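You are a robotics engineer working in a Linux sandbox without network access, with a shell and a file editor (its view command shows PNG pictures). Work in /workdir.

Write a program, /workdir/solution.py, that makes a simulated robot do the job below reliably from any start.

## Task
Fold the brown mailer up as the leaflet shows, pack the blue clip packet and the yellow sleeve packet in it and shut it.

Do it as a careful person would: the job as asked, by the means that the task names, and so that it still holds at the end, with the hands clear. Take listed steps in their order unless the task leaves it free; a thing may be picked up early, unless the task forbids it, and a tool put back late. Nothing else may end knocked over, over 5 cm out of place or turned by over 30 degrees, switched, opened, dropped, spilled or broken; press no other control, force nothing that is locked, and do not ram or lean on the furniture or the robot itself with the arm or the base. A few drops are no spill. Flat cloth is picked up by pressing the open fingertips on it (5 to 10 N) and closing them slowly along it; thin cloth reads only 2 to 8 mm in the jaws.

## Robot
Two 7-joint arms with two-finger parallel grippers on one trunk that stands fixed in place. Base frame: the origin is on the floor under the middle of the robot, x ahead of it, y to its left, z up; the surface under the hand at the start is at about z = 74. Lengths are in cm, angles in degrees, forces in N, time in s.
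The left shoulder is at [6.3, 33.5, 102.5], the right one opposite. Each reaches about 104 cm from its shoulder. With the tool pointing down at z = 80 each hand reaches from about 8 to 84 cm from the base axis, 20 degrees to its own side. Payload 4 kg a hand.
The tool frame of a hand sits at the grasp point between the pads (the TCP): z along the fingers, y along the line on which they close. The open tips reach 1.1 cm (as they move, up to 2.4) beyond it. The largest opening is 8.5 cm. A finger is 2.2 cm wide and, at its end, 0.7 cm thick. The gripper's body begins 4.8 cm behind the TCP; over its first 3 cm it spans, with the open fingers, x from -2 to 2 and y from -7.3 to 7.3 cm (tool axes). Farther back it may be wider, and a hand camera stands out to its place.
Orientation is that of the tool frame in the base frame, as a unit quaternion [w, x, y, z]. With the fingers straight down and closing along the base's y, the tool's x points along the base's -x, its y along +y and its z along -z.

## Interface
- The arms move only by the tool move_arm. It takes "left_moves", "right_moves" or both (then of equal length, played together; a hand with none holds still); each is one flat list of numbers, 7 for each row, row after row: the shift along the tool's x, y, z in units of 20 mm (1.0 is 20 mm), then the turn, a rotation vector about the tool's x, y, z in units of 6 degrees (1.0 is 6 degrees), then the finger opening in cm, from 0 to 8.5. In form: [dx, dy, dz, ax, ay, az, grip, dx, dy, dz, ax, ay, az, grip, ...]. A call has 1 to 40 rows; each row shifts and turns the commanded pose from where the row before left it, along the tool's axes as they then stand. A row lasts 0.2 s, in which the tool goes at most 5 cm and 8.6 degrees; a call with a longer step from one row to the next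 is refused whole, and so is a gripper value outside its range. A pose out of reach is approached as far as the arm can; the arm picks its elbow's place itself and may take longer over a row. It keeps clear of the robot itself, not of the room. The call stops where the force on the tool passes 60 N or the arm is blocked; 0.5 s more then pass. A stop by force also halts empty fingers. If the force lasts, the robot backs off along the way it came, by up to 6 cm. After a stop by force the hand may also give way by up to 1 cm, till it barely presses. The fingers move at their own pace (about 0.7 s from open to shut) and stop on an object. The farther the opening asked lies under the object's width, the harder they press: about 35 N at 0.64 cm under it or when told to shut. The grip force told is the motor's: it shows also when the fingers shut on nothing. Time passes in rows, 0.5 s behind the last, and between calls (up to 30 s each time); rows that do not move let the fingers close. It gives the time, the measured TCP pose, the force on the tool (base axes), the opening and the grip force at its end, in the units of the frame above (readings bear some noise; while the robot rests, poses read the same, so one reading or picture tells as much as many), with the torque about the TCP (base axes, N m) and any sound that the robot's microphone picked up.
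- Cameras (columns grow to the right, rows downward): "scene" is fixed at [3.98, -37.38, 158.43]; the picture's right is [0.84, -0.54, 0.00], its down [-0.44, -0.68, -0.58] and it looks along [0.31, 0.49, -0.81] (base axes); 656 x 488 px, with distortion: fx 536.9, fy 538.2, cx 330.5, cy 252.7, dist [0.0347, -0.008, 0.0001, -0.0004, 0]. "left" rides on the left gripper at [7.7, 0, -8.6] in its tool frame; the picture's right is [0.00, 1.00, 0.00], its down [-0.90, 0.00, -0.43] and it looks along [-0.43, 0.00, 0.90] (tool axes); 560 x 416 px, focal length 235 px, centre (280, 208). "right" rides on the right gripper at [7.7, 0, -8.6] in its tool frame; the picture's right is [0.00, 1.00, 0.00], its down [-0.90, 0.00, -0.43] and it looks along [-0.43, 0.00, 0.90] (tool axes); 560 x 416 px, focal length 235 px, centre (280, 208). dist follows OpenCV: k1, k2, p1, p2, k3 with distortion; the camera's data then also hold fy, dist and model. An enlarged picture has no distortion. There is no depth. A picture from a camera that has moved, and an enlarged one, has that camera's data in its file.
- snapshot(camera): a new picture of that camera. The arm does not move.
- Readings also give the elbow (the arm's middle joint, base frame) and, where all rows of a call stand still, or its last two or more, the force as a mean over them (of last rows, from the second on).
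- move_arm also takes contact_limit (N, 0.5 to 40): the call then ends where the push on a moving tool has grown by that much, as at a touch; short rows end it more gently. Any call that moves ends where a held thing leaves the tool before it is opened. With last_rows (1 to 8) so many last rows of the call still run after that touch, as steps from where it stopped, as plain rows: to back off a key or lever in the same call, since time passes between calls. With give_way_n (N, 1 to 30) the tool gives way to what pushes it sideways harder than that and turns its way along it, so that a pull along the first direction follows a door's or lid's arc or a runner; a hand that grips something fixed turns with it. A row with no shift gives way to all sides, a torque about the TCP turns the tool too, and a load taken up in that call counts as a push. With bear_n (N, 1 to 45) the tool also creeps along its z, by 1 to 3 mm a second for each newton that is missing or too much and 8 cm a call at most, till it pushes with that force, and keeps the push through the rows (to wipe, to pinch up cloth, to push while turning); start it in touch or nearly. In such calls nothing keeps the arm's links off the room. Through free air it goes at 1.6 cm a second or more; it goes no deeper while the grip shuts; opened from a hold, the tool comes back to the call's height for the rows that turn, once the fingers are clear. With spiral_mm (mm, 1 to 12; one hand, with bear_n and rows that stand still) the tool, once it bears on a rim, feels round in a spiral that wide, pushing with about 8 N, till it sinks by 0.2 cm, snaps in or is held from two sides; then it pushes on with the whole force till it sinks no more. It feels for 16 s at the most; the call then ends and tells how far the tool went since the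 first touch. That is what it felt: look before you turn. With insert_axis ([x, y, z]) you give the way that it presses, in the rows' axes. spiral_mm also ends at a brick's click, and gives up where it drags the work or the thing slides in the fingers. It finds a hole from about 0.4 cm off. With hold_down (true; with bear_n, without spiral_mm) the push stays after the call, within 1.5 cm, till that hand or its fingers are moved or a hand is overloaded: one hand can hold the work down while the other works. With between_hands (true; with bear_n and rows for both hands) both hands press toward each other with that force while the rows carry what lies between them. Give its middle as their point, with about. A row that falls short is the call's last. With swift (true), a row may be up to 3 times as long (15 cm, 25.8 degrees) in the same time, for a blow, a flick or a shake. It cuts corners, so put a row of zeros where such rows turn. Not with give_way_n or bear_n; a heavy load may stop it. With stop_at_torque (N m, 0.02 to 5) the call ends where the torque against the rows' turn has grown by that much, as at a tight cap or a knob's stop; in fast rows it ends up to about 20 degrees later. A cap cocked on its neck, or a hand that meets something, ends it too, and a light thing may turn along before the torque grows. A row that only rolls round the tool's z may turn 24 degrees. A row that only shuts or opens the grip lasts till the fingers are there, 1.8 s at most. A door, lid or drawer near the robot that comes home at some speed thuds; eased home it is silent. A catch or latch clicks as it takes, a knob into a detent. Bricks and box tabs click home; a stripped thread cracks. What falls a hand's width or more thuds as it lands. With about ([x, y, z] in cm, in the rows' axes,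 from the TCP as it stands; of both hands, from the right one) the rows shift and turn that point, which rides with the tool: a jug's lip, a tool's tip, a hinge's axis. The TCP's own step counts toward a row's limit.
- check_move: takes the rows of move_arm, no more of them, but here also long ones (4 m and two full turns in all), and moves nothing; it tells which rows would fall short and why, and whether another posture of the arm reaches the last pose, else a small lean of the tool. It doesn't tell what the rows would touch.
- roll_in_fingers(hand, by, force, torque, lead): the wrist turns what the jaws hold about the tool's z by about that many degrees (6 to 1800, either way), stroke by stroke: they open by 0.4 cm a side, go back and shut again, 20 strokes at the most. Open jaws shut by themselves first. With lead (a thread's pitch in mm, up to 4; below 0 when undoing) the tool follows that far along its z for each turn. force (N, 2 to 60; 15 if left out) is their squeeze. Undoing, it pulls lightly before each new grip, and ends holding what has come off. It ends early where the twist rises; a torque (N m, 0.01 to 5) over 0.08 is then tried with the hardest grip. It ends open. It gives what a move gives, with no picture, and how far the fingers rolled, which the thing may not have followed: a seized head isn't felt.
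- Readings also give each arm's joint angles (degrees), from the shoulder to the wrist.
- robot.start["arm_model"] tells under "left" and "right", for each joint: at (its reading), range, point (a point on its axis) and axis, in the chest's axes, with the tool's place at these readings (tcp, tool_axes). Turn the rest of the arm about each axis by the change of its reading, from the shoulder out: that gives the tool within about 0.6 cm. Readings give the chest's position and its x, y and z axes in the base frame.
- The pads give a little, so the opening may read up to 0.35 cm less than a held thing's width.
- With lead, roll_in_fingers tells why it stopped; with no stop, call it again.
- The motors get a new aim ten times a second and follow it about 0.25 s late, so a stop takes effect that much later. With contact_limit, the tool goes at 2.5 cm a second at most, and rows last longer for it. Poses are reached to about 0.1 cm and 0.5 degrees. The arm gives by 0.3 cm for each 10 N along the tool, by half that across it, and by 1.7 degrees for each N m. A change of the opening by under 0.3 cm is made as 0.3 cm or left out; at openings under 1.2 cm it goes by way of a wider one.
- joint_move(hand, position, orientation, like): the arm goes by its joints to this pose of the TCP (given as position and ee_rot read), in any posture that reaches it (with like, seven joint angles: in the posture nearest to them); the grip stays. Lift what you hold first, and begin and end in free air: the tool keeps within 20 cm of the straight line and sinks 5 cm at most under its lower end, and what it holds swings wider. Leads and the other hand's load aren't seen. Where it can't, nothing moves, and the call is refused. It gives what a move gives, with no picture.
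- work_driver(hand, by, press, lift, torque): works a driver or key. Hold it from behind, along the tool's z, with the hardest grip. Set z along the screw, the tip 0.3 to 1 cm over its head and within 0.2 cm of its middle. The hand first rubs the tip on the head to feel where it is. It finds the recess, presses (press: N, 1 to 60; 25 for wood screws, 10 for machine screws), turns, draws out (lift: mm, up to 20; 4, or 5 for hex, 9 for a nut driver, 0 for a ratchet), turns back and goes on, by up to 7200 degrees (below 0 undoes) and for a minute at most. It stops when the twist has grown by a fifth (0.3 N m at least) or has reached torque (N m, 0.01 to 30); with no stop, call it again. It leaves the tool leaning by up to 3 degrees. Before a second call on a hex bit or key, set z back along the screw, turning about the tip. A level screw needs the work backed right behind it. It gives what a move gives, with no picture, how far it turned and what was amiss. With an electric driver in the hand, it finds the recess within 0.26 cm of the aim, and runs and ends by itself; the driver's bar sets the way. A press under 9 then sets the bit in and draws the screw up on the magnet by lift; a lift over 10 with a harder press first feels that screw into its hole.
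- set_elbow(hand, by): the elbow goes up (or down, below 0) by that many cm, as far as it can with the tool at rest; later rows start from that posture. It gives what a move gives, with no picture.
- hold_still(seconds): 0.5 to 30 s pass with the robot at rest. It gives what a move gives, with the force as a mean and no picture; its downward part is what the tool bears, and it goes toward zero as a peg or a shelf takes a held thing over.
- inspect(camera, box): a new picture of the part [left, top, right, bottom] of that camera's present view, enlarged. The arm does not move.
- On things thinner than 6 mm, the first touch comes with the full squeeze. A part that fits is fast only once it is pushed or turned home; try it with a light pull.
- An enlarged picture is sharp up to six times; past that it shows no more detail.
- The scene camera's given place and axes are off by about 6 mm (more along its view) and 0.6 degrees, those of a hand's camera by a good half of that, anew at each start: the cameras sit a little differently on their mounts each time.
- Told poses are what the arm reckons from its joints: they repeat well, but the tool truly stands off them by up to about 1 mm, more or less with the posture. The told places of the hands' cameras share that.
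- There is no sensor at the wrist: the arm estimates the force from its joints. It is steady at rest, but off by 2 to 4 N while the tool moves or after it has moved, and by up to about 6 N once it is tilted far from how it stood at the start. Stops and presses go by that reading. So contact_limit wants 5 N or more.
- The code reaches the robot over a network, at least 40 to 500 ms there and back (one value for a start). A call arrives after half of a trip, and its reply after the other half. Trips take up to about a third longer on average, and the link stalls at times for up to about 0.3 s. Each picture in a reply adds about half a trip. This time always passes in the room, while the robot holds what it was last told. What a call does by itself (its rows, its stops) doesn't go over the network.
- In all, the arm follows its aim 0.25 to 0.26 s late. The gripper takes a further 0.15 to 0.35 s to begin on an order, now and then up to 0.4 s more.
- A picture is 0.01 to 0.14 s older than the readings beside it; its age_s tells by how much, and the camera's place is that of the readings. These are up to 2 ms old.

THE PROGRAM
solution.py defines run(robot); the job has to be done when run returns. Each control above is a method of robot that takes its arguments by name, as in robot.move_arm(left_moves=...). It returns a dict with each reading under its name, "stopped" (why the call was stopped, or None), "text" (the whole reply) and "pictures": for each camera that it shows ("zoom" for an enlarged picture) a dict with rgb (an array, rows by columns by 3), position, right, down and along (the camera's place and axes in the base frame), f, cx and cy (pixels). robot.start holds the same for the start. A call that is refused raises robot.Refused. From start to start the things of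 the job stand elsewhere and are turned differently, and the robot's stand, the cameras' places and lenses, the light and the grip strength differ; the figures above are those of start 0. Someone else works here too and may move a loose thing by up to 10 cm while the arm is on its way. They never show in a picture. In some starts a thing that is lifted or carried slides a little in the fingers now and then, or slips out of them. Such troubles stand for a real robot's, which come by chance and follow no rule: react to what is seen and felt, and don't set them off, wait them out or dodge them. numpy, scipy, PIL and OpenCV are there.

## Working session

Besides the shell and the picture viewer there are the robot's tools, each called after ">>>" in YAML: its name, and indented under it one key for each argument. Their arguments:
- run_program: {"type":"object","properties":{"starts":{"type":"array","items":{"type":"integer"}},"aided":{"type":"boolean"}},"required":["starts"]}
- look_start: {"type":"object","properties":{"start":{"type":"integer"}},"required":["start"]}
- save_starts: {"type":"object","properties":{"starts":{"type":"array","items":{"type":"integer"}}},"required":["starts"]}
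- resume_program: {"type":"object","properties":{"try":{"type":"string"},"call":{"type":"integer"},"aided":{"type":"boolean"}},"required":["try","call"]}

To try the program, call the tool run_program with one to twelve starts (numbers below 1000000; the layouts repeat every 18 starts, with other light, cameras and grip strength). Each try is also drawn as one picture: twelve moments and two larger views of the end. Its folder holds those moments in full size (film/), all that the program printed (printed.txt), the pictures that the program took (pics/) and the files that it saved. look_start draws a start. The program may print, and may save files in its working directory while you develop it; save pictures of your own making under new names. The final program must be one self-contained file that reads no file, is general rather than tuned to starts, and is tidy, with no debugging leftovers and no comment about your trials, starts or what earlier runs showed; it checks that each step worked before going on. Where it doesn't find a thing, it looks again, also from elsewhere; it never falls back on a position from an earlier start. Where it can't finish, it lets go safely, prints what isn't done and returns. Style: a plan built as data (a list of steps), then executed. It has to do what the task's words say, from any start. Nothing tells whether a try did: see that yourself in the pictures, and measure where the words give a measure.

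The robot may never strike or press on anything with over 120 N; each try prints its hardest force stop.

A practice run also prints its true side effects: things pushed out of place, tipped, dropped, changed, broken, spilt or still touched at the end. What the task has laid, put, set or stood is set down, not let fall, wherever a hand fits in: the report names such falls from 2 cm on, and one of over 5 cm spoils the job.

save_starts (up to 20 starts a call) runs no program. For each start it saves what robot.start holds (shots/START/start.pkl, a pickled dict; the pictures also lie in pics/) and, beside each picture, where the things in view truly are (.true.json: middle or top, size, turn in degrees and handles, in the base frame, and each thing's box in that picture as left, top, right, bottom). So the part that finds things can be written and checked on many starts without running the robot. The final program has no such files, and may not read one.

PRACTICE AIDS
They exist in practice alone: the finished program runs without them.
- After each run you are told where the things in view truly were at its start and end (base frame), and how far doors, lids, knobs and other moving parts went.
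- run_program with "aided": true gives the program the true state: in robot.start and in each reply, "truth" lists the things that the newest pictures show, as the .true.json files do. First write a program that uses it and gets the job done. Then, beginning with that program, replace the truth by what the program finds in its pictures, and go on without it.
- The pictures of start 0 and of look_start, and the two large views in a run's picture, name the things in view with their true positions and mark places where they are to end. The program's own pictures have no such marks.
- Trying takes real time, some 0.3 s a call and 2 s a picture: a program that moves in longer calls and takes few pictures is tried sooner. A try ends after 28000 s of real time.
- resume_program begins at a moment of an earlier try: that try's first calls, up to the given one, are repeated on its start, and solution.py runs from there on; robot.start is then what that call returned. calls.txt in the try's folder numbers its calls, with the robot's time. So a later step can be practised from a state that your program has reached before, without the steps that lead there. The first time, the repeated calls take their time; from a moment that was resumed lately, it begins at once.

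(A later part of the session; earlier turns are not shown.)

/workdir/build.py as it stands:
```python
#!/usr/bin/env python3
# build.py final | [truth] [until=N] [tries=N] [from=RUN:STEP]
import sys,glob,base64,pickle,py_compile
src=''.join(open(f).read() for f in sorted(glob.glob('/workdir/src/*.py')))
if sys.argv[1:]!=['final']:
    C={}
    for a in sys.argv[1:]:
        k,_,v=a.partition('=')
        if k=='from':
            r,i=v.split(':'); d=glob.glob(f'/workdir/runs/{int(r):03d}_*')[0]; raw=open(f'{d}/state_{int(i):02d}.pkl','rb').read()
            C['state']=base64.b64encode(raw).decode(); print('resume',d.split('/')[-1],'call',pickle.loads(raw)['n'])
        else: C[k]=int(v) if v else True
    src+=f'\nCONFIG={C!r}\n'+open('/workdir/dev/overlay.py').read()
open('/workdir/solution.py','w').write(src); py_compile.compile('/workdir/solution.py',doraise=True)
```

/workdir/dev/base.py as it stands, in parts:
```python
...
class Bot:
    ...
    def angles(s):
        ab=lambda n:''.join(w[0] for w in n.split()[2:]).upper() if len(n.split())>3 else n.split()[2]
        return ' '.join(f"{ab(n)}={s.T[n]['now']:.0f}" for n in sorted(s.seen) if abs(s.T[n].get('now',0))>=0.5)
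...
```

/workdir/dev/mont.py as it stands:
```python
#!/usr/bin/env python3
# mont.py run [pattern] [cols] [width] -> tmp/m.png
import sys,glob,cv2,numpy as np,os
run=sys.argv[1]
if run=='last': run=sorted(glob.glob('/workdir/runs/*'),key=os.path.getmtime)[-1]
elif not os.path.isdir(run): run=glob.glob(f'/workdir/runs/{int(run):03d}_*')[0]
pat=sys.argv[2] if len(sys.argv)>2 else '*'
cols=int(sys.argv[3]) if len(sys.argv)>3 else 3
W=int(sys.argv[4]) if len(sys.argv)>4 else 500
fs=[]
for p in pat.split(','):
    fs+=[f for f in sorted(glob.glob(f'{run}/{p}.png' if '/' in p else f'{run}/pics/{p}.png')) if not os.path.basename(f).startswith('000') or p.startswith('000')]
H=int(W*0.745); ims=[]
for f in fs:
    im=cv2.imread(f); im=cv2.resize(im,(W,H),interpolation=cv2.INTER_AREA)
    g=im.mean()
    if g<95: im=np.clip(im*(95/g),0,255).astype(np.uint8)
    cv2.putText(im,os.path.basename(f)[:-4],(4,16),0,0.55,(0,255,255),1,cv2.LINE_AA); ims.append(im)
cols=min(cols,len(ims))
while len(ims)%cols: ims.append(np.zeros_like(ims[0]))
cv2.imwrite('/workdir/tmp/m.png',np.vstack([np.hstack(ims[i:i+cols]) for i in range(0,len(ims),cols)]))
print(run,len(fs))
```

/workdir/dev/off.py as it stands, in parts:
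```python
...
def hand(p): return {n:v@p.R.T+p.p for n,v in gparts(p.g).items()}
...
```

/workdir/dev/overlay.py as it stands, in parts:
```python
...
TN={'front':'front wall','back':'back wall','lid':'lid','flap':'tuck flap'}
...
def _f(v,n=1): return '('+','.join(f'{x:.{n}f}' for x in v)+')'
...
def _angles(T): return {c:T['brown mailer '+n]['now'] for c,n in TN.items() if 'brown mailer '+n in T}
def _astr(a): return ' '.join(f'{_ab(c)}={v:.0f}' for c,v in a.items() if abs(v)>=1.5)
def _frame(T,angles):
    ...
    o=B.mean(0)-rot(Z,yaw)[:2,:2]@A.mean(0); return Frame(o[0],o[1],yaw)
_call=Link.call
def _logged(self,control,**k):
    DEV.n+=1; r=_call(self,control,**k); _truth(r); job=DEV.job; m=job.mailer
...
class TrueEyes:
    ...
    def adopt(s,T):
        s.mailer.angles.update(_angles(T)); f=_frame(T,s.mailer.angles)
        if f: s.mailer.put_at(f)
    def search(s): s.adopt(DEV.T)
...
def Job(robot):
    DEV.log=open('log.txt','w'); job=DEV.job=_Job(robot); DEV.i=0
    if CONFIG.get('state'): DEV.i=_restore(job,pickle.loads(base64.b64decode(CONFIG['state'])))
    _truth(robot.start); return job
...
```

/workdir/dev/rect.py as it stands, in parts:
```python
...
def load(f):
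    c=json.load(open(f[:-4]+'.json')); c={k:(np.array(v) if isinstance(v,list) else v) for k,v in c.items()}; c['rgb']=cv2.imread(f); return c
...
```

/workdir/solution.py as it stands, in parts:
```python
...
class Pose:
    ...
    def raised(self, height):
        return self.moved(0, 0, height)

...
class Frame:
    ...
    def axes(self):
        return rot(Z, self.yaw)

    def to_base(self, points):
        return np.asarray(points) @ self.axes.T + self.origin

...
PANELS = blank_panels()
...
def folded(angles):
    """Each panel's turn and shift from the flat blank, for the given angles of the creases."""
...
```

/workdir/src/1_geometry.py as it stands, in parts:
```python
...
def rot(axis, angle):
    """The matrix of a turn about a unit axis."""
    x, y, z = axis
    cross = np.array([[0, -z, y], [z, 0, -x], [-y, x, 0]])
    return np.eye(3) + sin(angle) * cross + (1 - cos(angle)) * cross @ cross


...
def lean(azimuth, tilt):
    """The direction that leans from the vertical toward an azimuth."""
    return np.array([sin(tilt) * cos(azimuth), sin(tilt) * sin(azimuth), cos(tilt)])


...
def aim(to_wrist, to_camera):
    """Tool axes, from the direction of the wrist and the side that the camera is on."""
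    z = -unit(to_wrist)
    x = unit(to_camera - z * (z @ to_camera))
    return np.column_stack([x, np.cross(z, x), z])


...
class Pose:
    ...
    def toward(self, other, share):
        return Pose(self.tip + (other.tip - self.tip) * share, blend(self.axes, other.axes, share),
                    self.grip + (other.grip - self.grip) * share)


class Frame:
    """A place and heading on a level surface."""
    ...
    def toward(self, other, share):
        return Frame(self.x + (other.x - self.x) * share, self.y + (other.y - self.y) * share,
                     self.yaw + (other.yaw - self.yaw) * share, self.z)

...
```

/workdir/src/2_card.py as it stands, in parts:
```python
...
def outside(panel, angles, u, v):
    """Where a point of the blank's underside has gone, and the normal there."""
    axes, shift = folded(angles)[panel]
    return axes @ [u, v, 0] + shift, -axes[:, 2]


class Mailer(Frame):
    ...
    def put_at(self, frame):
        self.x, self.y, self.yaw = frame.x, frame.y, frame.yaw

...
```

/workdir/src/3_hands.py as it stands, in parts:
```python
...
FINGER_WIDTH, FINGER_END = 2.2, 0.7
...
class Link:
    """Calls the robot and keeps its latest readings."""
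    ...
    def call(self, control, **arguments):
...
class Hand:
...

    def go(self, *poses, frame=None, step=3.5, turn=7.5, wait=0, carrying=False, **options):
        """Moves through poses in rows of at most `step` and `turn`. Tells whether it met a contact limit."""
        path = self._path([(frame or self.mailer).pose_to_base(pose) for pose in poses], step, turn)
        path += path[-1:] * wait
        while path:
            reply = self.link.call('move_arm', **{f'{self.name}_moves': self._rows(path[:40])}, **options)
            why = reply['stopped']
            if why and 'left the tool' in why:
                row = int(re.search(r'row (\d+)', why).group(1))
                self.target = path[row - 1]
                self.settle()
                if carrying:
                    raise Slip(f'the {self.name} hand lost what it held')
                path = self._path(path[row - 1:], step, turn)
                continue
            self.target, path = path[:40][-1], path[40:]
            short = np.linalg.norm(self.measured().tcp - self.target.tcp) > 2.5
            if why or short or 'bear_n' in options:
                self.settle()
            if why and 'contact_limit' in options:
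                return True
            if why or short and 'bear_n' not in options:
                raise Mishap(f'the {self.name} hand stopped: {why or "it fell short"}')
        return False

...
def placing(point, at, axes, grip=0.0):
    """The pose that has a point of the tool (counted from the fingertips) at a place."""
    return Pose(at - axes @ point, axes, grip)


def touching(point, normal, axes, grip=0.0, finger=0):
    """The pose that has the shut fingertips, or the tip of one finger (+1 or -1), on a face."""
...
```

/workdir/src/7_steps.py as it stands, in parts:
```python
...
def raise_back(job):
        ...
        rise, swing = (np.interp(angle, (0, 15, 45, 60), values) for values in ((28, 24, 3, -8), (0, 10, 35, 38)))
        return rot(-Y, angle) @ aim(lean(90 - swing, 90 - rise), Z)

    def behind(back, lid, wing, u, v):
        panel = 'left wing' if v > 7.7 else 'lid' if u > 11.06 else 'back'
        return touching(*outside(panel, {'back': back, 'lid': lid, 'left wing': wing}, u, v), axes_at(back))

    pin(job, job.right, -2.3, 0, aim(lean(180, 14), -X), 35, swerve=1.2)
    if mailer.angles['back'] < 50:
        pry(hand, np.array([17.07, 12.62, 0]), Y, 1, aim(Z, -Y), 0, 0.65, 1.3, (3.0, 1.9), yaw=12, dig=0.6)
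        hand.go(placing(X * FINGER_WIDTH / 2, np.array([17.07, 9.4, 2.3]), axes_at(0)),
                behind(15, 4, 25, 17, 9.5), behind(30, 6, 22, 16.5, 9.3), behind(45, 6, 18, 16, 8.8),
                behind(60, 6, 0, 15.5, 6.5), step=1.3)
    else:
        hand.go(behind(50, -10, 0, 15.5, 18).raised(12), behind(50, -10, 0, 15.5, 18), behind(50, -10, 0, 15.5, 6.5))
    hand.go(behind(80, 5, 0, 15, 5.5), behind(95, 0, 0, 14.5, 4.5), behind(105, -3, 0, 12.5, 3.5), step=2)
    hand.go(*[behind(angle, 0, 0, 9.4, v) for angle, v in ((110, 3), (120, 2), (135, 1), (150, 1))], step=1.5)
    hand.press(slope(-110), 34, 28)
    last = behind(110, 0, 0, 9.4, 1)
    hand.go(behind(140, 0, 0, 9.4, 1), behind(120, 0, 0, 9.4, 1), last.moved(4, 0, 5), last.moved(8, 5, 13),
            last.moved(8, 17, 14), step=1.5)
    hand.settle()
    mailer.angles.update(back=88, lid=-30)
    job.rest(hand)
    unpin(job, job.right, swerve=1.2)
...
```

View /workdir/tmp/m.png

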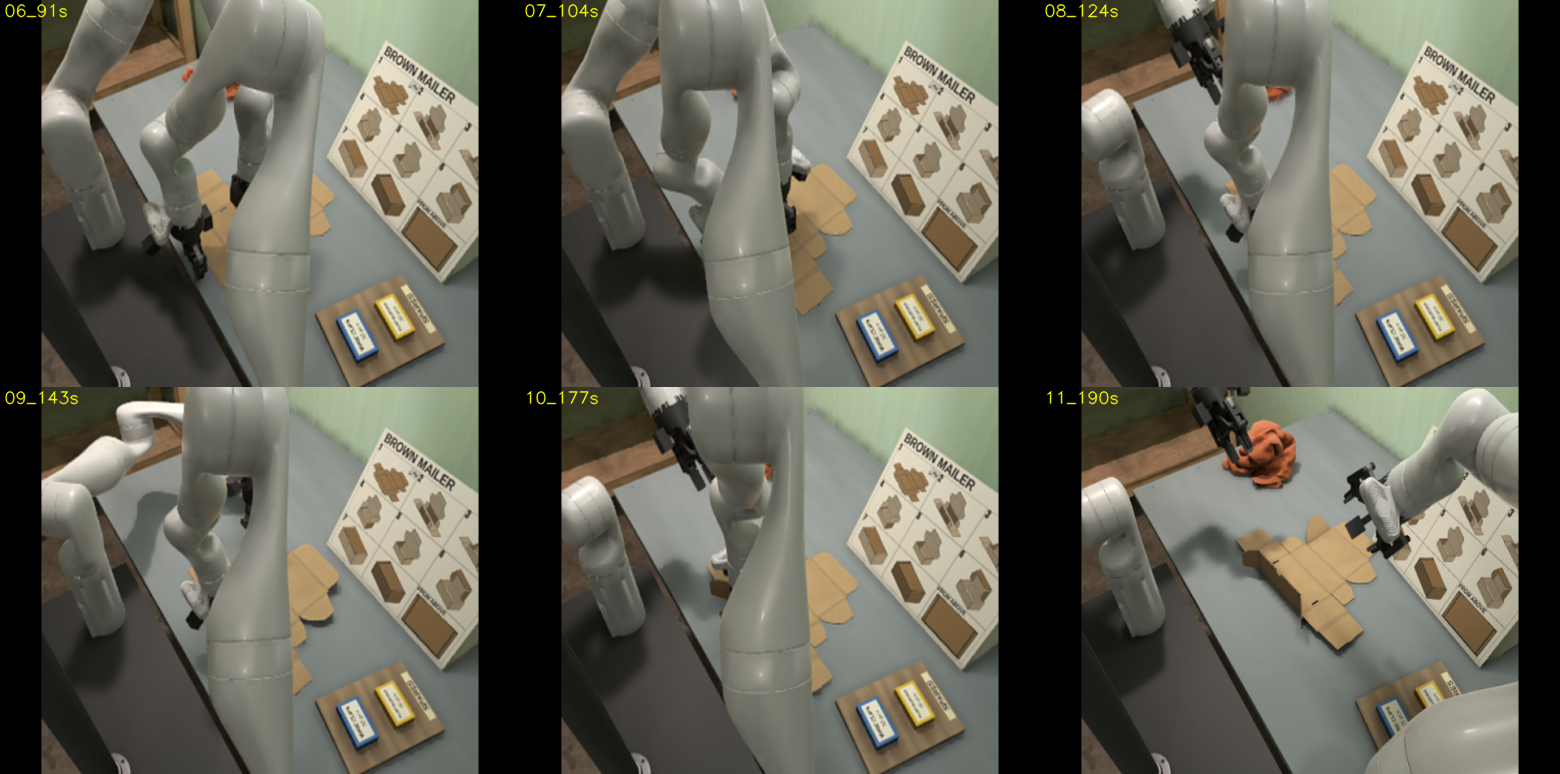

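```bash
cd /workdir; for r in 039 043 044; do echo $r; cut -c1-200 runs/${r}_start10/printed.txt | head -14; done; diff <(sed -n '/^def back/,/^def Rear/p' runs/044_start10/solution.py) <(sed -n '/^def back/,/^def Rear/p' dev/f1.py); diff <(sed -n '/^def pry2/,/^def front/p' runs/044_start10/solution.py) <(sed -n '/^def pry2/,/^def front/p' dev/f1.py); awk '/^## 5/,/^= 5/' runs/056_start4/log.txt | cut -c1-150 | sed -n 5,14p
```

```text
039
[12] over t=28 |l (3.41,-0.14,0.41) e(0.49,-0.06,-0.01) F(-0,-1,33) w8.6 q-40 |r (-1.73,0.15,2.91) e(0.00,0.00,0.00) F(-5,-1,7) w6.0 q76 M(0.5,-0.1,0.1) y-90 t0 FW=143 LFE=-17 RFE=-17
[13] rest t=30 M(0.5,-0.1,0.1) y-90 t0 FW=79 LFE=-3 RFE=-3
[18] held t=40 |r (-1.60,-0.14,0.50) e(0.00,0.00,0.00) F(-2,-7,30) w8.6 q85 M(0.0,0.0,0.1) y-91 t0 FW=79 LFE=-3 RFE=-3
[25] 60 t=57 |l (11.13,6.48,8.81) e(0.06,-0.03,0.03) F(3,-6,1) w0.0 q148 M(0.1,0.0,0.1) y-94 t0 BW=60 FW=79 LFE=-3 LLW=14 lid=7 RFE=-3
[26] 105 t=62 |l (4.48,3.53,7.57) e(0.10,0.03,0.09) F(2,-1,2) w0.0 q-5 M(0.1,0.0,0.1) y-94 t0 BW=103 FW=79 LFE=-3 LLW=14 lid=4 RFE=-3
[27] 150 t=64 |l (2.59,1.40,3.20) e(0.83,0.39,0.52) F(12,4,9) w0.0 q-7 M(0.1,0.0,0.1) y-94 t0 BW=138 FW=79 LBE=-5 LFE=-3 LLW=14 lid=-51 RBE=-5 RFE=-3
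[29] over t=84 |l (1.58,1.37,1.68) e(-0.01,-0.01,-0.02) F(9,5,30) w0.0 q-6 |r (-1.69,0.09,0.43) e(0.08,0.11,-0.07) F(-3,-6,34) w8.7 q84 M(0.0,0.0,0.1) y-94 t0 BW=159 FW=79 LBE=-73 LFE=-3 LLW=14 lid=-7
[30] rest t=90 |l (12.02,17.61,17.22) e(-0.65,-0.40,-1.25) F(1,-3,-0) w0.0 q5 M(0.0,0.0,0.1) y-94 t0 BW=92 FW=79 LBE=-41 LFE=-3 LLW=14 lid=-37 RBE=-41 RFE=-3
[33] free t=94 M(-0.1,-0.0,0.1) y-93 t0 BW=91 FW=79 LBE=-41 LFE=-3 LLW=14 lid=-37 RBE=-41 RFE=-3 TF=1
[35] look t=96 M(0.0,0.0,0.1) y-93 t0 FW=79 LBE=-41 LFE=-3 LLW=14 lid=-37 RBE=-41 RFE=-3 TF=1
[40] ear t=109 |r (3.04,-5.37,1.80) e(0.03,0.07,0.10) F(-2,1,1) w0.0 q142 M(0.0,0.0,0.2) y-93 t0 BW=81 FW=79 LBE=-41 LFE=-3 RBE=159 RFE=-3 RLW=1 RWT=1
[44] ear t=126 |r (-3.03,-5.48,1.78) e(-0.01,-0.04,0.08) F(1,-1,1) w0.0 q147 M(0.0,0.0,0.2) y-93 t0 BW=81 FW=72 LBE=-41 LFE=-3 RBE=93 RFE=155 RIW=0 RWT=1
[46] rest t=135 |l (-0.66,15.25,0.16) e(0.03,-0.04,-0.01) F(-5,-2,30) w8.6 q-30 M(0.0,0.0,0.2) y-93 t0 LBE=-41 LFE=-3 LLW=14 RBE=93 RFE=91 RIW=0 RLW=1 RWT=1
[53] ear t=152 |l (3.27,5.40,1.67) e(0.02,0.02,-0.02) F(-0,-3,1) w0.0 q78 M(0.0,-0.2,0.2) y-93 t0 BW=91 LBE=163 LFE=-3 LLW=14 RBE=96 RFE=91
043
above (16.33,13.49,1.52) (0,-1,0) 0.0 0.0 (16.0,9.8,0.2) (0.1,0.1,0.1)
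down (16.40,13.37,-0.02) (-2,0,7) 0.0 0.0 (16.1,9.8,0.2) (0.1,0.1,0.1)
-0.2 (16.46,12.97,-0.04) (0,1,6) 0.0 0.0 (16.1,9.8,0.2) (0.3,-0.1,0.1)
0.3 (16.51,12.67,-0.04) (-1,2,6) 0.0 -0.1 (16.1,9.9,0.2) (0.3,-0.1,0.1)
0.8 (16.51,12.61,-0.04) (-0,7,6) 0.0 -0.1 (16.1,9.8,0.2) (0.6,-0.2,0.3)
1.3 (16.73,12.35,-0.05) (2,10,5) 0.0 -0.0 (16.3,9.6,0.2) (0.9,-0.5,0.5)
0 (16.71,12.23,0.08) (4,9,-0) 0.0 1.1 (16.3,9.5,0.2) (0.7,-0.7,0.4)
0.26 (16.65,12.15,0.29) (3,8,0) 0.0 3.4 (16.4,9.4,0.3) (0.7,-0.6,0.5)
0.65 (16.54,12.05,0.62) (3,6,0) 0.0 5.8 (16.4,9.3,0.4) (0.8,-0.5,0.0)
044
[12] over t=29 M(0.6,0.0,0.1) y-91 t0 FW=160 LFE=-74 RFE=-74
[14] rest t=34 M(0.6,0.0,0.1) y-91 t0 FW=88 LFE=-36 RFE=-36
[19] held t=43 |r (-2.17,0.15,0.50) e(0.00,0.00,0.00) F(-3,-6,23) w8.6 q84 M(0.0,0.0,0.1) y-91 t0 FW=86 LFE=-36 RFE=-36
[29] over t=73 |l (1.76,1.28,1.58) e(0.00,0.00,0.00) F(9,6,33) w0.0 q-5 |r (-2.18,0.38,0.40) e(0.20,0.15,-0.10) F(-1,-6,34) w8.7 q84 M(0.2,-0.1,0.1) y-95 t0 BW=160 FW=81 LBE=-76 LFE=-36 LLW=13 lid=-77
[30] rest t=78 |l (12.22,17.64,16.92) e(0.00,0.00,0.00) F(1,-4,1) w0.0 q6 M(0.2,-0.1,0.1) y-95 t0 BW=87 FW=81 LBE=-40 LFE=-36 LLW=13 lid=-34 RBE=-40 RFE=-36
[33] free t=83 M(0.1,-0.1,0.1) y-95 t0 BW=86 FW=81 LBE=-40 LFE=-36 LLW=13 lid=-34 RBE=-40 RFE=-36
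[35] look t=85 M(0.0,0.0,0.1) y-95 t0 FW=81 LFE=-36 LLW=13 lid=-34 RBE=-40 RFE=-36
[46] rest t=125 |r (0.16,-15.30,0.20) e(0.07,0.12,-0.04) F(-4,-4,29) w8.6 q99 M(0.2,0.0,0.1) y-96 t0 LBE=74 LFE=92 LLW=13 RBE=-39 RFE=-36
  NOTE 56 right hand out of reach, approached as far as the arm can: row 4 (row 4: joint 4 at its end (1 is at the shoulder); short by 1.5 cm and 1.0 degrees)
[56] SHORT t=152 |l (0.11,15.56,0.19) e(0.00,0.00,-0.01) F(-3,-1,30) w8.6 q4 |r (-8.37,-16.38,7.78) e(1.44,-5.97,5.89) F(0,1,1) w0.0 q136 M(-0.0,0.1,0.1) y-96 t0 BW=77 FW=85 LBE=74 LFE=93 LLW=13 RFE=-
{'right': [1.7, 44.8, -43.4, 145.0, 9.4, -31.5, 136.3]}
20c20
< def Rear(s,az): return aim(lean(az,58),Z) if s>0 else aim(lean(-az,45),-X)
---
> def Rear(s,az,t=58): return aim(lean(s*az,t),Z)
53 snap t108
54 move t112 l13 (16.91,14.76,1.49) F(-1,-1,0) w0.0/34 q(111,38,23) s24 M(0.0,-0.0)y-0 FR=86 lfe=-37 rfe=-37
55 move t114 l4 (16.80,14.73,0.07) F(-3,3,16) w0.0/34 q(111,36,21) s23 M(0.0,-0.0)y-0 FR=86 lfe=-37 rfe=-37
56 move t116 l10 (16.88,13.01,0.44) F(-0,8,-2) w0.0/33 q(88,64,38) s36 M(0.3,-0.1)y-2 FR=85 lfe=-37 lw=5 rfe=-37
57 move t118 l5 (17.42,12.96,0.31) F(1,6,-1) w0.0/34 q(84,72,54) s39 M(0.4,-0.2)y-2 FR=85 lfe=-37 lw=3 rfe=-37
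58 move t121 l10 (17.34,12.30,0.84) F(0,5,-1) w0.0/33 q(115,25,64) s47 M(0.5,-0.2)y-2 FR=85 BA=3 lfe=-37 lw=12 rfe=-37
59 move t122 l4 (17.03,10.49,1.13) F(-0,1,-4) w0.0/34 q(114,25,68) s59 M(0.5,-0.2)y-2 FR=85 BA=3 lfe=-37 lw=31 rfe=-37
60 move t126 l15 (11.12,6.55,8.89) F(-0,1,-3) w0.0/34 q(98,68,126) s97 M(0.5,-0.2)y-2 FR=85 BA=7 lfe=-37 lw=39 rfe=-37
61 move t132 l24 (4.41,3.50,7.55) F(0,-1,-2) w0.0/34 q(108,49,-17) s28 M(0.5,-0.2)y-2 FR=85 BA=7 lfe=-37 lw=39 rfe=-37
62 move t134 l7 (1.73,1.04,2.72) F(1,-1,-2) w0.0/34 q(112,39,-18) s29 M(0.5,-0.2)y-2 FR=85 BA=7 lfe=-37 lw=39 rfe=-37
```

```bash
cd /workdir; python3 - <<'E'
p='build.py'; s=open(p).read()
s=s.replace("    C={}\n","    C={}; extra=''\n").replace("        else: C[k]","        elif k=='exp': extra=open(v).read()\n        else: C[k]").replace("overlay.py').read()","overlay.py').read()+extra")
open(p,'w').write(s)
E
cat > tmp/e.py <<'E'
def run(robot):
    job=Job(robot); hand=job.left; job.mailer.put_at(Frame(33.9,13.1,2.7)); hand.target.grip=0
    def axes_at(angle):
        rise, swing = (np.interp(angle, (0, 15, 45, 60), values) for values in ((28, 24, 3, -8), (0, 10, 35, 38)))
        return rot(-Y, angle) @ aim(lean(90 - swing, 90 - rise), Z)
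    def behind(back, lid, wing, u, v):
        panel = 'left wing' if v > 7.7 else 'lid' if u > 11.06 else 'back'
        return touching(*outside(panel, {'back': back, 'lid': lid, 'left wing': wing}, u, v), axes_at(back))
    ps=[hand.pose,placing(X * FINGER_WIDTH / 2, np.array([17.07, 9.4, 2.3]), axes_at(0)),behind(15, 4, 25, 17, 9.5), behind(30, 6, 22, 16.5, 9.3), behind(45, 6, 18, 16, 8.8),behind(60, 6, 0, 15.5, 6.5)]
    for a,b in zip(ps,ps[1:]):
        for k in (.33,.66,1): hand.go(a.toward(b,k),step=1.3)
        job.link.call('snapshot',camera='left')
E
./build.py truth exp=tmp/e.py
```

```text
(no output)
```

>>> resume_program:
  try: "056_start17"
  call: 74
  aided: true

```text
start 17: the program ran to its end; ended at 152 s after 20 calls; force stops 0; side effects: mailer is still touched; mailer front is still touched; picture: runs/057_start17/film.png
truly, at the start (base frame, cm): brown mailer middle [32.4, 18.3, 74.1], turned -119.0 degrees; blue clip packet middle [39.9, -20.6, 76.2], turned 78.0 degrees; brown mailer inside top [32.7, 18.1, 74.3], turned -119.0 degrees; yellow sleeve packet middle [48.7, -22.5, 76.2], turned 78.0 degrees; brown mailer left back ear middle [44.6, 23.8, 74.1], turned to 0.0 degrees (shut 90.0, open 0.0); brown mailer left lid wing middle [51.2, 19.0, 74.1], turned to 0.0 degrees (shut 90.0, open 0.0); brown mailer left wall top middle [39.8, 31.4, 74.1], turned to -0.0 degrees (shut 90.0, open 0.0); brown mailer left outer wall middle [38.2, 28.6, 74.1], turned to -0.0 degrees (shut 90.0, open 0.0); brown mailer left inner wall middle [41.3, 34.2, 74.1], turned to -0.0 degrees (shut 90.0, open 0.0); brown mailer back wall middle [39.5, 14.3, 74.1], turned to -0.0 degrees (shut 90.0, open 0.0); brown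 mailer lid middle [46.4, 10.4, 74.1], turned to -0.0 degrees (shut 90.0, open 0.0); spares work board middle [45.3, -21.8, 74.7], turned 78.0 degrees; brown mailer left front ear middle [30.7, 31.5, 74.1], turned to -0.0 degrees (shut 90.0, open 0.0); brown mailer tuck flap middle [53.0, 6.7, 74.1], turned to -0.0 degrees (shut 90.0, open 0.0); mailer leaflet middle [74.6, -2.6, 87.3], turned -93.0 degrees; brown mailer front wall middle [25.4, 22.2, 74.1], turned to 0.0 degrees (shut 90.0, open 0.0)
truly, at the end (base frame, cm): brown mailer middle [34.1, 13.0, 74.1], turned -89.0 degrees; blue clip packet middle [39.9, -20.6, 76.2], turned 78.0 degrees; brown mailer inside top [34.5, 13.0, 74.3], turned -89.0 degrees; yellow sleeve packet middle [48.7, -22.5, 76.2], turned 78.0 degrees; brown mailer front wall middle [28.7, 12.9, 77.1], turned to 85.3 degrees (shut 90.0, open 0.0); brown mailer left lid wing middle [49.5, 22.7, 77.4], turned to 38.9 degrees (shut 90.0, open 0.0); brown mailer left back ear middle [41.8, 23.9, 74.7], turned to 0.1 degrees (shut 90.0, open 0.0); brown mailer back wall middle [42.1, 13.2, 74.7], turned to 10.2 degrees (shut 90.0, open 0.0); brown mailer left front ear middle [27.2, 23.2, 76.8], turned to -36.0 degrees (shut 90.0, open 0.0); brown mailer right front ear middle [27.5, 2.6, 76.8], turned to -36.0 degrees (shut 90.0, open 0.0); brown mailer left outer wall middle [33.8, 24.8, 74.2], turned to 0.2 degrees (shut 90.0, open 0.0); brown mailer right outer wall middle [34.3, 1.2, 74.2], turned to 0.1 degrees (shut 90.0, open 0.0); brown mailer lid middle [49.9, 13.3, 76.1], turned to 0.1 degrees (shut 90.0, open 0.0); brown mailer right back ear middle [42.2, 2.4, 74.7], turned to 0.2 degrees (shut 90.0, open 0.0); brown mailer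 left wall top middle [33.8, 28.1, 74.2], turned to 0.0 degrees (shut 90.0, open 0.0); brown mailer right wall top middle [34.3, -2.0, 74.2], turned to -0.1 degrees (shut 90.0, open 0.0)
truly, parts that move: brown mailer left back ear turns from 90 (shut) to 0 (open) degrees: 0 at the start, 0 to 0.1 on the way, 0.1 at the end; brown mailer left lid wing turns from 90 (shut) to 0 (open) degrees: 0 at the start, 0 to 81.5 on the way, 38.9 at the end; brown mailer left wall top turns from 90 (shut) to 0 (open) degrees: -0 at the start, -0 to -0 on the way, 0 at the end; brown mailer left outer wall turns from 90 (shut) to 0 (open) degrees: -0 at the start, -0 to 0.8 on the way, 0.2 at the end; brown mailer left inner wall turns from 90 (shut) to 0 (open) degrees: -0 at the start, -0 to -0 on the way, 0 at the end; brown mailer back wall turns from 90 (shut) to 0 (open) degrees: -0 at the start, -0 to 33.8 on the way, 10.2 at the end; brown mailer lid turns from 90 (shut) to 0 (open) degrees: -0 at the start, -0.3 to 9 on the way, 0.1 at the end; brown mailer left front ear turns from 90 (shut) to 0 (open) degrees: -0 at the start, -75.1 to -0 on the way, -36 at the end
```

```bash
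cd /workdir; cut -c1-150 runs/057_start17/log.txt | sed 's/w0.0\/..//; s/[lr]fe=-..//g'; python3 dev/mont.py 57 './shot*' 3 480
```

```text
1 move t140 l1 (17.08,10.28,1.24) F(1,0,4)  q(101,46,73) s78 M(0.2,-0.1)y-2 FR=85 BA=3  lw=34 
2 move t141 l1 (17.10,10.13,1.25) F(1,1,3)  q(99,49,78) s82 M(0.2,-0.1)y-2 FR=85 BA=4  lw=31 
3 move t141 l1 (17.14,9.96,1.37) F(0,-0,2)  q(96,52,82) s87 M(0.2,-0.1)y-2 FR=85 BA=5 LI=2  lw=28 
4 snap t141
5 move t142 l1 (16.95,9.97,1.89) F(0,0,3)  q(96,54,87) s90 M(0.2,-0.1)y-2 FR=85 BA=7 LI=3  lw=27 
6 move t143 l1 (16.73,9.95,2.55) F(-0,2,2)  q(95,57,92) s91 M(0.2,-0.1)y-2 FR=85 BA=9 LI=5  lw=28 
7 move t144 l1 (16.63,9.92,3.19) F(1,1,2)  q(94,59,97) s94 M(0.2,-0.1)y-2 FR=85 BA=12 LI=6  lw=28 
8 snap t144
9 move t145 l1 (16.11,9.86,4.08) F(3,1,2)  q(92,64,102) s95 M(0.2,-0.1)y-2 FR=85 BA=15 LI=8  lw=34 
10 move t146 l1 (15.58,9.80,4.95) F(2,2,3)  q(89,68,108) s97 M(0.2,-0.1)y-2 FR=85 BA=19 LI=9  lw=36 
11 move t146 l1 (15.01,9.75,5.79) F(3,1,2)  q(87,73,114) s99 M(0.2,-0.1)y-2 FR=85 BA=24 LI=9  lw=38 
12 snap t146
13 move t147 l1 (14.46,9.64,6.45) F(2,1,2)  q(86,76,118) s99 M(0.2,-0.1)y-2 FR=85 BA=27 LI=9  lw=43 
14 move t148 l1 (13.84,9.43,7.00) F(3,3,2)  q(84,80,121) s100 M(0.2,-0.1)y-2 FR=85 BA=30 LI=9  lw=50 
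15 move t149 l1 (13.18,9.24,7.60) F(3,1,2)  q(83,83,124) s100 M(0.2,-0.1)y-2 FR=85 BA=34 LI=9  lw=56 
16 snap t149
17 move t150 l1 (12.45,8.34,8.02) F(1,1,3)  q(84,83,127) s101 M(0.2,-0.1)y-2 FR=85 BA=18 LI=2  lw=82 
18 move t151 l1 (11.79,7.41,8.37) F(1,-0,3)  q(85,83,129) s102 M(0.2,-0.1)y-2 FR=85 BA=10  lw=39 
19 move t152 l1 (11.01,6.53,8.82) F(1,1,3)  q(86,83,131) s102 M(0.2,-0.1)y-2 FR=85 BA=10  lw=39 
20 snap t152
/workdir/runs/057_start17 5
```

```bash
cd /workdir; python3 - <<'E'
p='src/7_steps.py'; s=open(p).read()
s=s.replace("((28, 24, 3, -8), (0, 10, 35, 38))","((25, 20, 3, -8), (0, 10, 35, 38))")
s=s.replace("""    def behind(back, lid, wing, u, v):
        panel = 'left wing' if v > 7.7 else 'lid' if u > 11.06 else 'back'
        return touching(*outside(panel, {'back': back, 'lid': lid, 'left wing': wing}, u, v), axes_at(back))
""","""    def behind(back, lid, u, v):
        return touching(*outside('lid' if u > 11.06 else 'back', {'back': back, 'lid': lid}, u, v), axes_at(back))
""")
s=s.replace("""        hand.go(placing(X * FINGER_WIDTH / 2, np.array([17.07, 9.4, 2.3]), axes_at(0)),
                behind(15, 4, 25, 17, 9.5), behind(30, 6, 22, 16.5, 9.3), behind(45, 6, 18, 16, 8.8),
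                behind(60, 6, 0, 15.5, 6.5), step=1.3)
""","""        hand.go(*[placing(X * FINGER_WIDTH / 2, np.array([17.07, v, z]), axes_at(0))
                  for v, z in ((9.4, 2.3), (8.8, 2.9), (7.6, 2.4), (5.8, 2.4))], step=0.7)
        hand.go(behind(15, 5, 17, 5.8), behind(30, 6, 16.5, 5.8), behind(45, 6, 16, 5.8), behind(60, 6, 15.5, 5.8),
                step=1.5)
""")
s=s.replace("hand.go(behind(50, -10, 0, 15.5, 18).raised(12), behind(50, -10, 0, 15.5, 18), behind(50, -10, 0, 15.5, 6.5))","beside = behind(45, -25, 15.5, 18)\n        hand.go(beside.raised(12), beside, behind(45, -25, 15.5, 5.8), behind(60, 6, 15.5, 5.8))")
s=s.replace("behind(80, 5, 0, 15, 5.5), behind(95, 0, 0, 14.5, 4.5), behind(105, -3, 0, 12.5, 3.5)","behind(80, 5, 15, 5.2), behind(95, 0, 14.5, 4.2), behind(105, -3, 12.5, 3.2)")
s=s.replace(", 0, 0, 9.4, ",", 0, 9.4, ")
s=s.replace("if mailer.angles['back'] < 50:","if mailer.angles['back'] < 45:")
open(p,'w').write(s)
p='src/3_hands.py'; s=open(p).read()
s=s.replace("step=3.5, turn=7.5, wait=0","step=4.2, turn=8.2, wait=0")
open(p,'w').write(s)
p='dev/overlay.py'; s=open(p).read()
s=s.replace("_call=Link.call\n",'''_PIV={'wing':15.88,'front ear':-8.15,'back ear':8.15}
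def _complete(T,belief):
    "true pose and angles; creases that are not listed are inferred from the pivots of what hangs on them"
    from scipy.optimize import least_squares
    A=dict(belief); A.update(_angles(T)); known=set(_angles(T)); f=_frame(T,A)
    if f is None: return None,A,known
    anc=set()
    for c in known:
        while PANELS[c].parent!='base': c=PANELS[c].parent; anc.add(c)
    free=[c for c in anc-known if c in('front','back','lid') or 'outer' in c]
    def res(x):
        B=dict(A); B.update(zip(free,x[3:])); F=folded(B); fr=Frame(*x[:3]); r=[]
        for c in known:
            R,t=F[PANELS[c].parent]; h=np.array([*PANELS[c].hinge,.14]); h[0]=_PIV.get(c.split(' ',1)[-1],h[0]); e=T['brown mailer '+TN[c]]
            r+=list(fr.to_base(R@h+t)-e['pivot'])+list(5*(fr.axes@R@PANELS[c].axis-e['axis']))
        if 'brown mailer' in T: r+=list(x[:2]-T['brown mailer']['centre'][:2])
        return np.r_[r,(x[3:]-[A[c] for c in free])*1e-4]
    r=least_squares(res,[f.x,f.y,f.yaw]+[A[c] for c in free]); A.update(zip(free,r.x[3:])); return Frame(*r.x[:3]),A,known|set(free)
_call=Link.call
''')
s=s.replace("""        s.mailer.angles.update(_angles(T)); f=_frame(T,s.mailer.angles)
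""","""        f,A,_=_complete(T,s.mailer.angles); s.mailer.angles.update(A)
""")
open(p,'w').write(s)
E
./build.py truth tries=3; python3 - <<'E'
import sys,pickle; sys.path.insert(0,'/workdir')
from solution import *
import solution as s
for sh in pickle.load(open('/workdir/runs/056_start17/shots.pkl','rb'))[-8:]:
    f,A,k=s._complete(sh['truth'],sh['belief'][3]); print(sh['n'],sh['cam'],s._f([f.x,f.y,f.yaw],2),s._astr(A),len(k),len(sh['truth']))
E
```

```text
46 right (33.35,13.21,2.84)  12 16
64 left (33.92,13.11,2.70) FR=86 lfe=-36 rfe=-36 14 16
65 right (33.92,13.11,2.70) FR=86 lfe=-36 rfe=-36 14 16
68 left (33.90,13.10,2.69) FR=86 lfe=-36 rfe=-36 12 16
85 left (34.17,13.08,1.44) FR=83 lfe=-36 rfe=-36 14 16
86 right (34.17,13.08,1.44) FR=83 lfe=-36 rfe=-36 14 16
93 left (41.94,19.94,5.76) FR=82 lfe=-36 lw=43 rfe=-36 14 16
94 right (41.94,19.94,5.76) FR=82 lfe=-36 lw=43 rfe=-36 14 16
```

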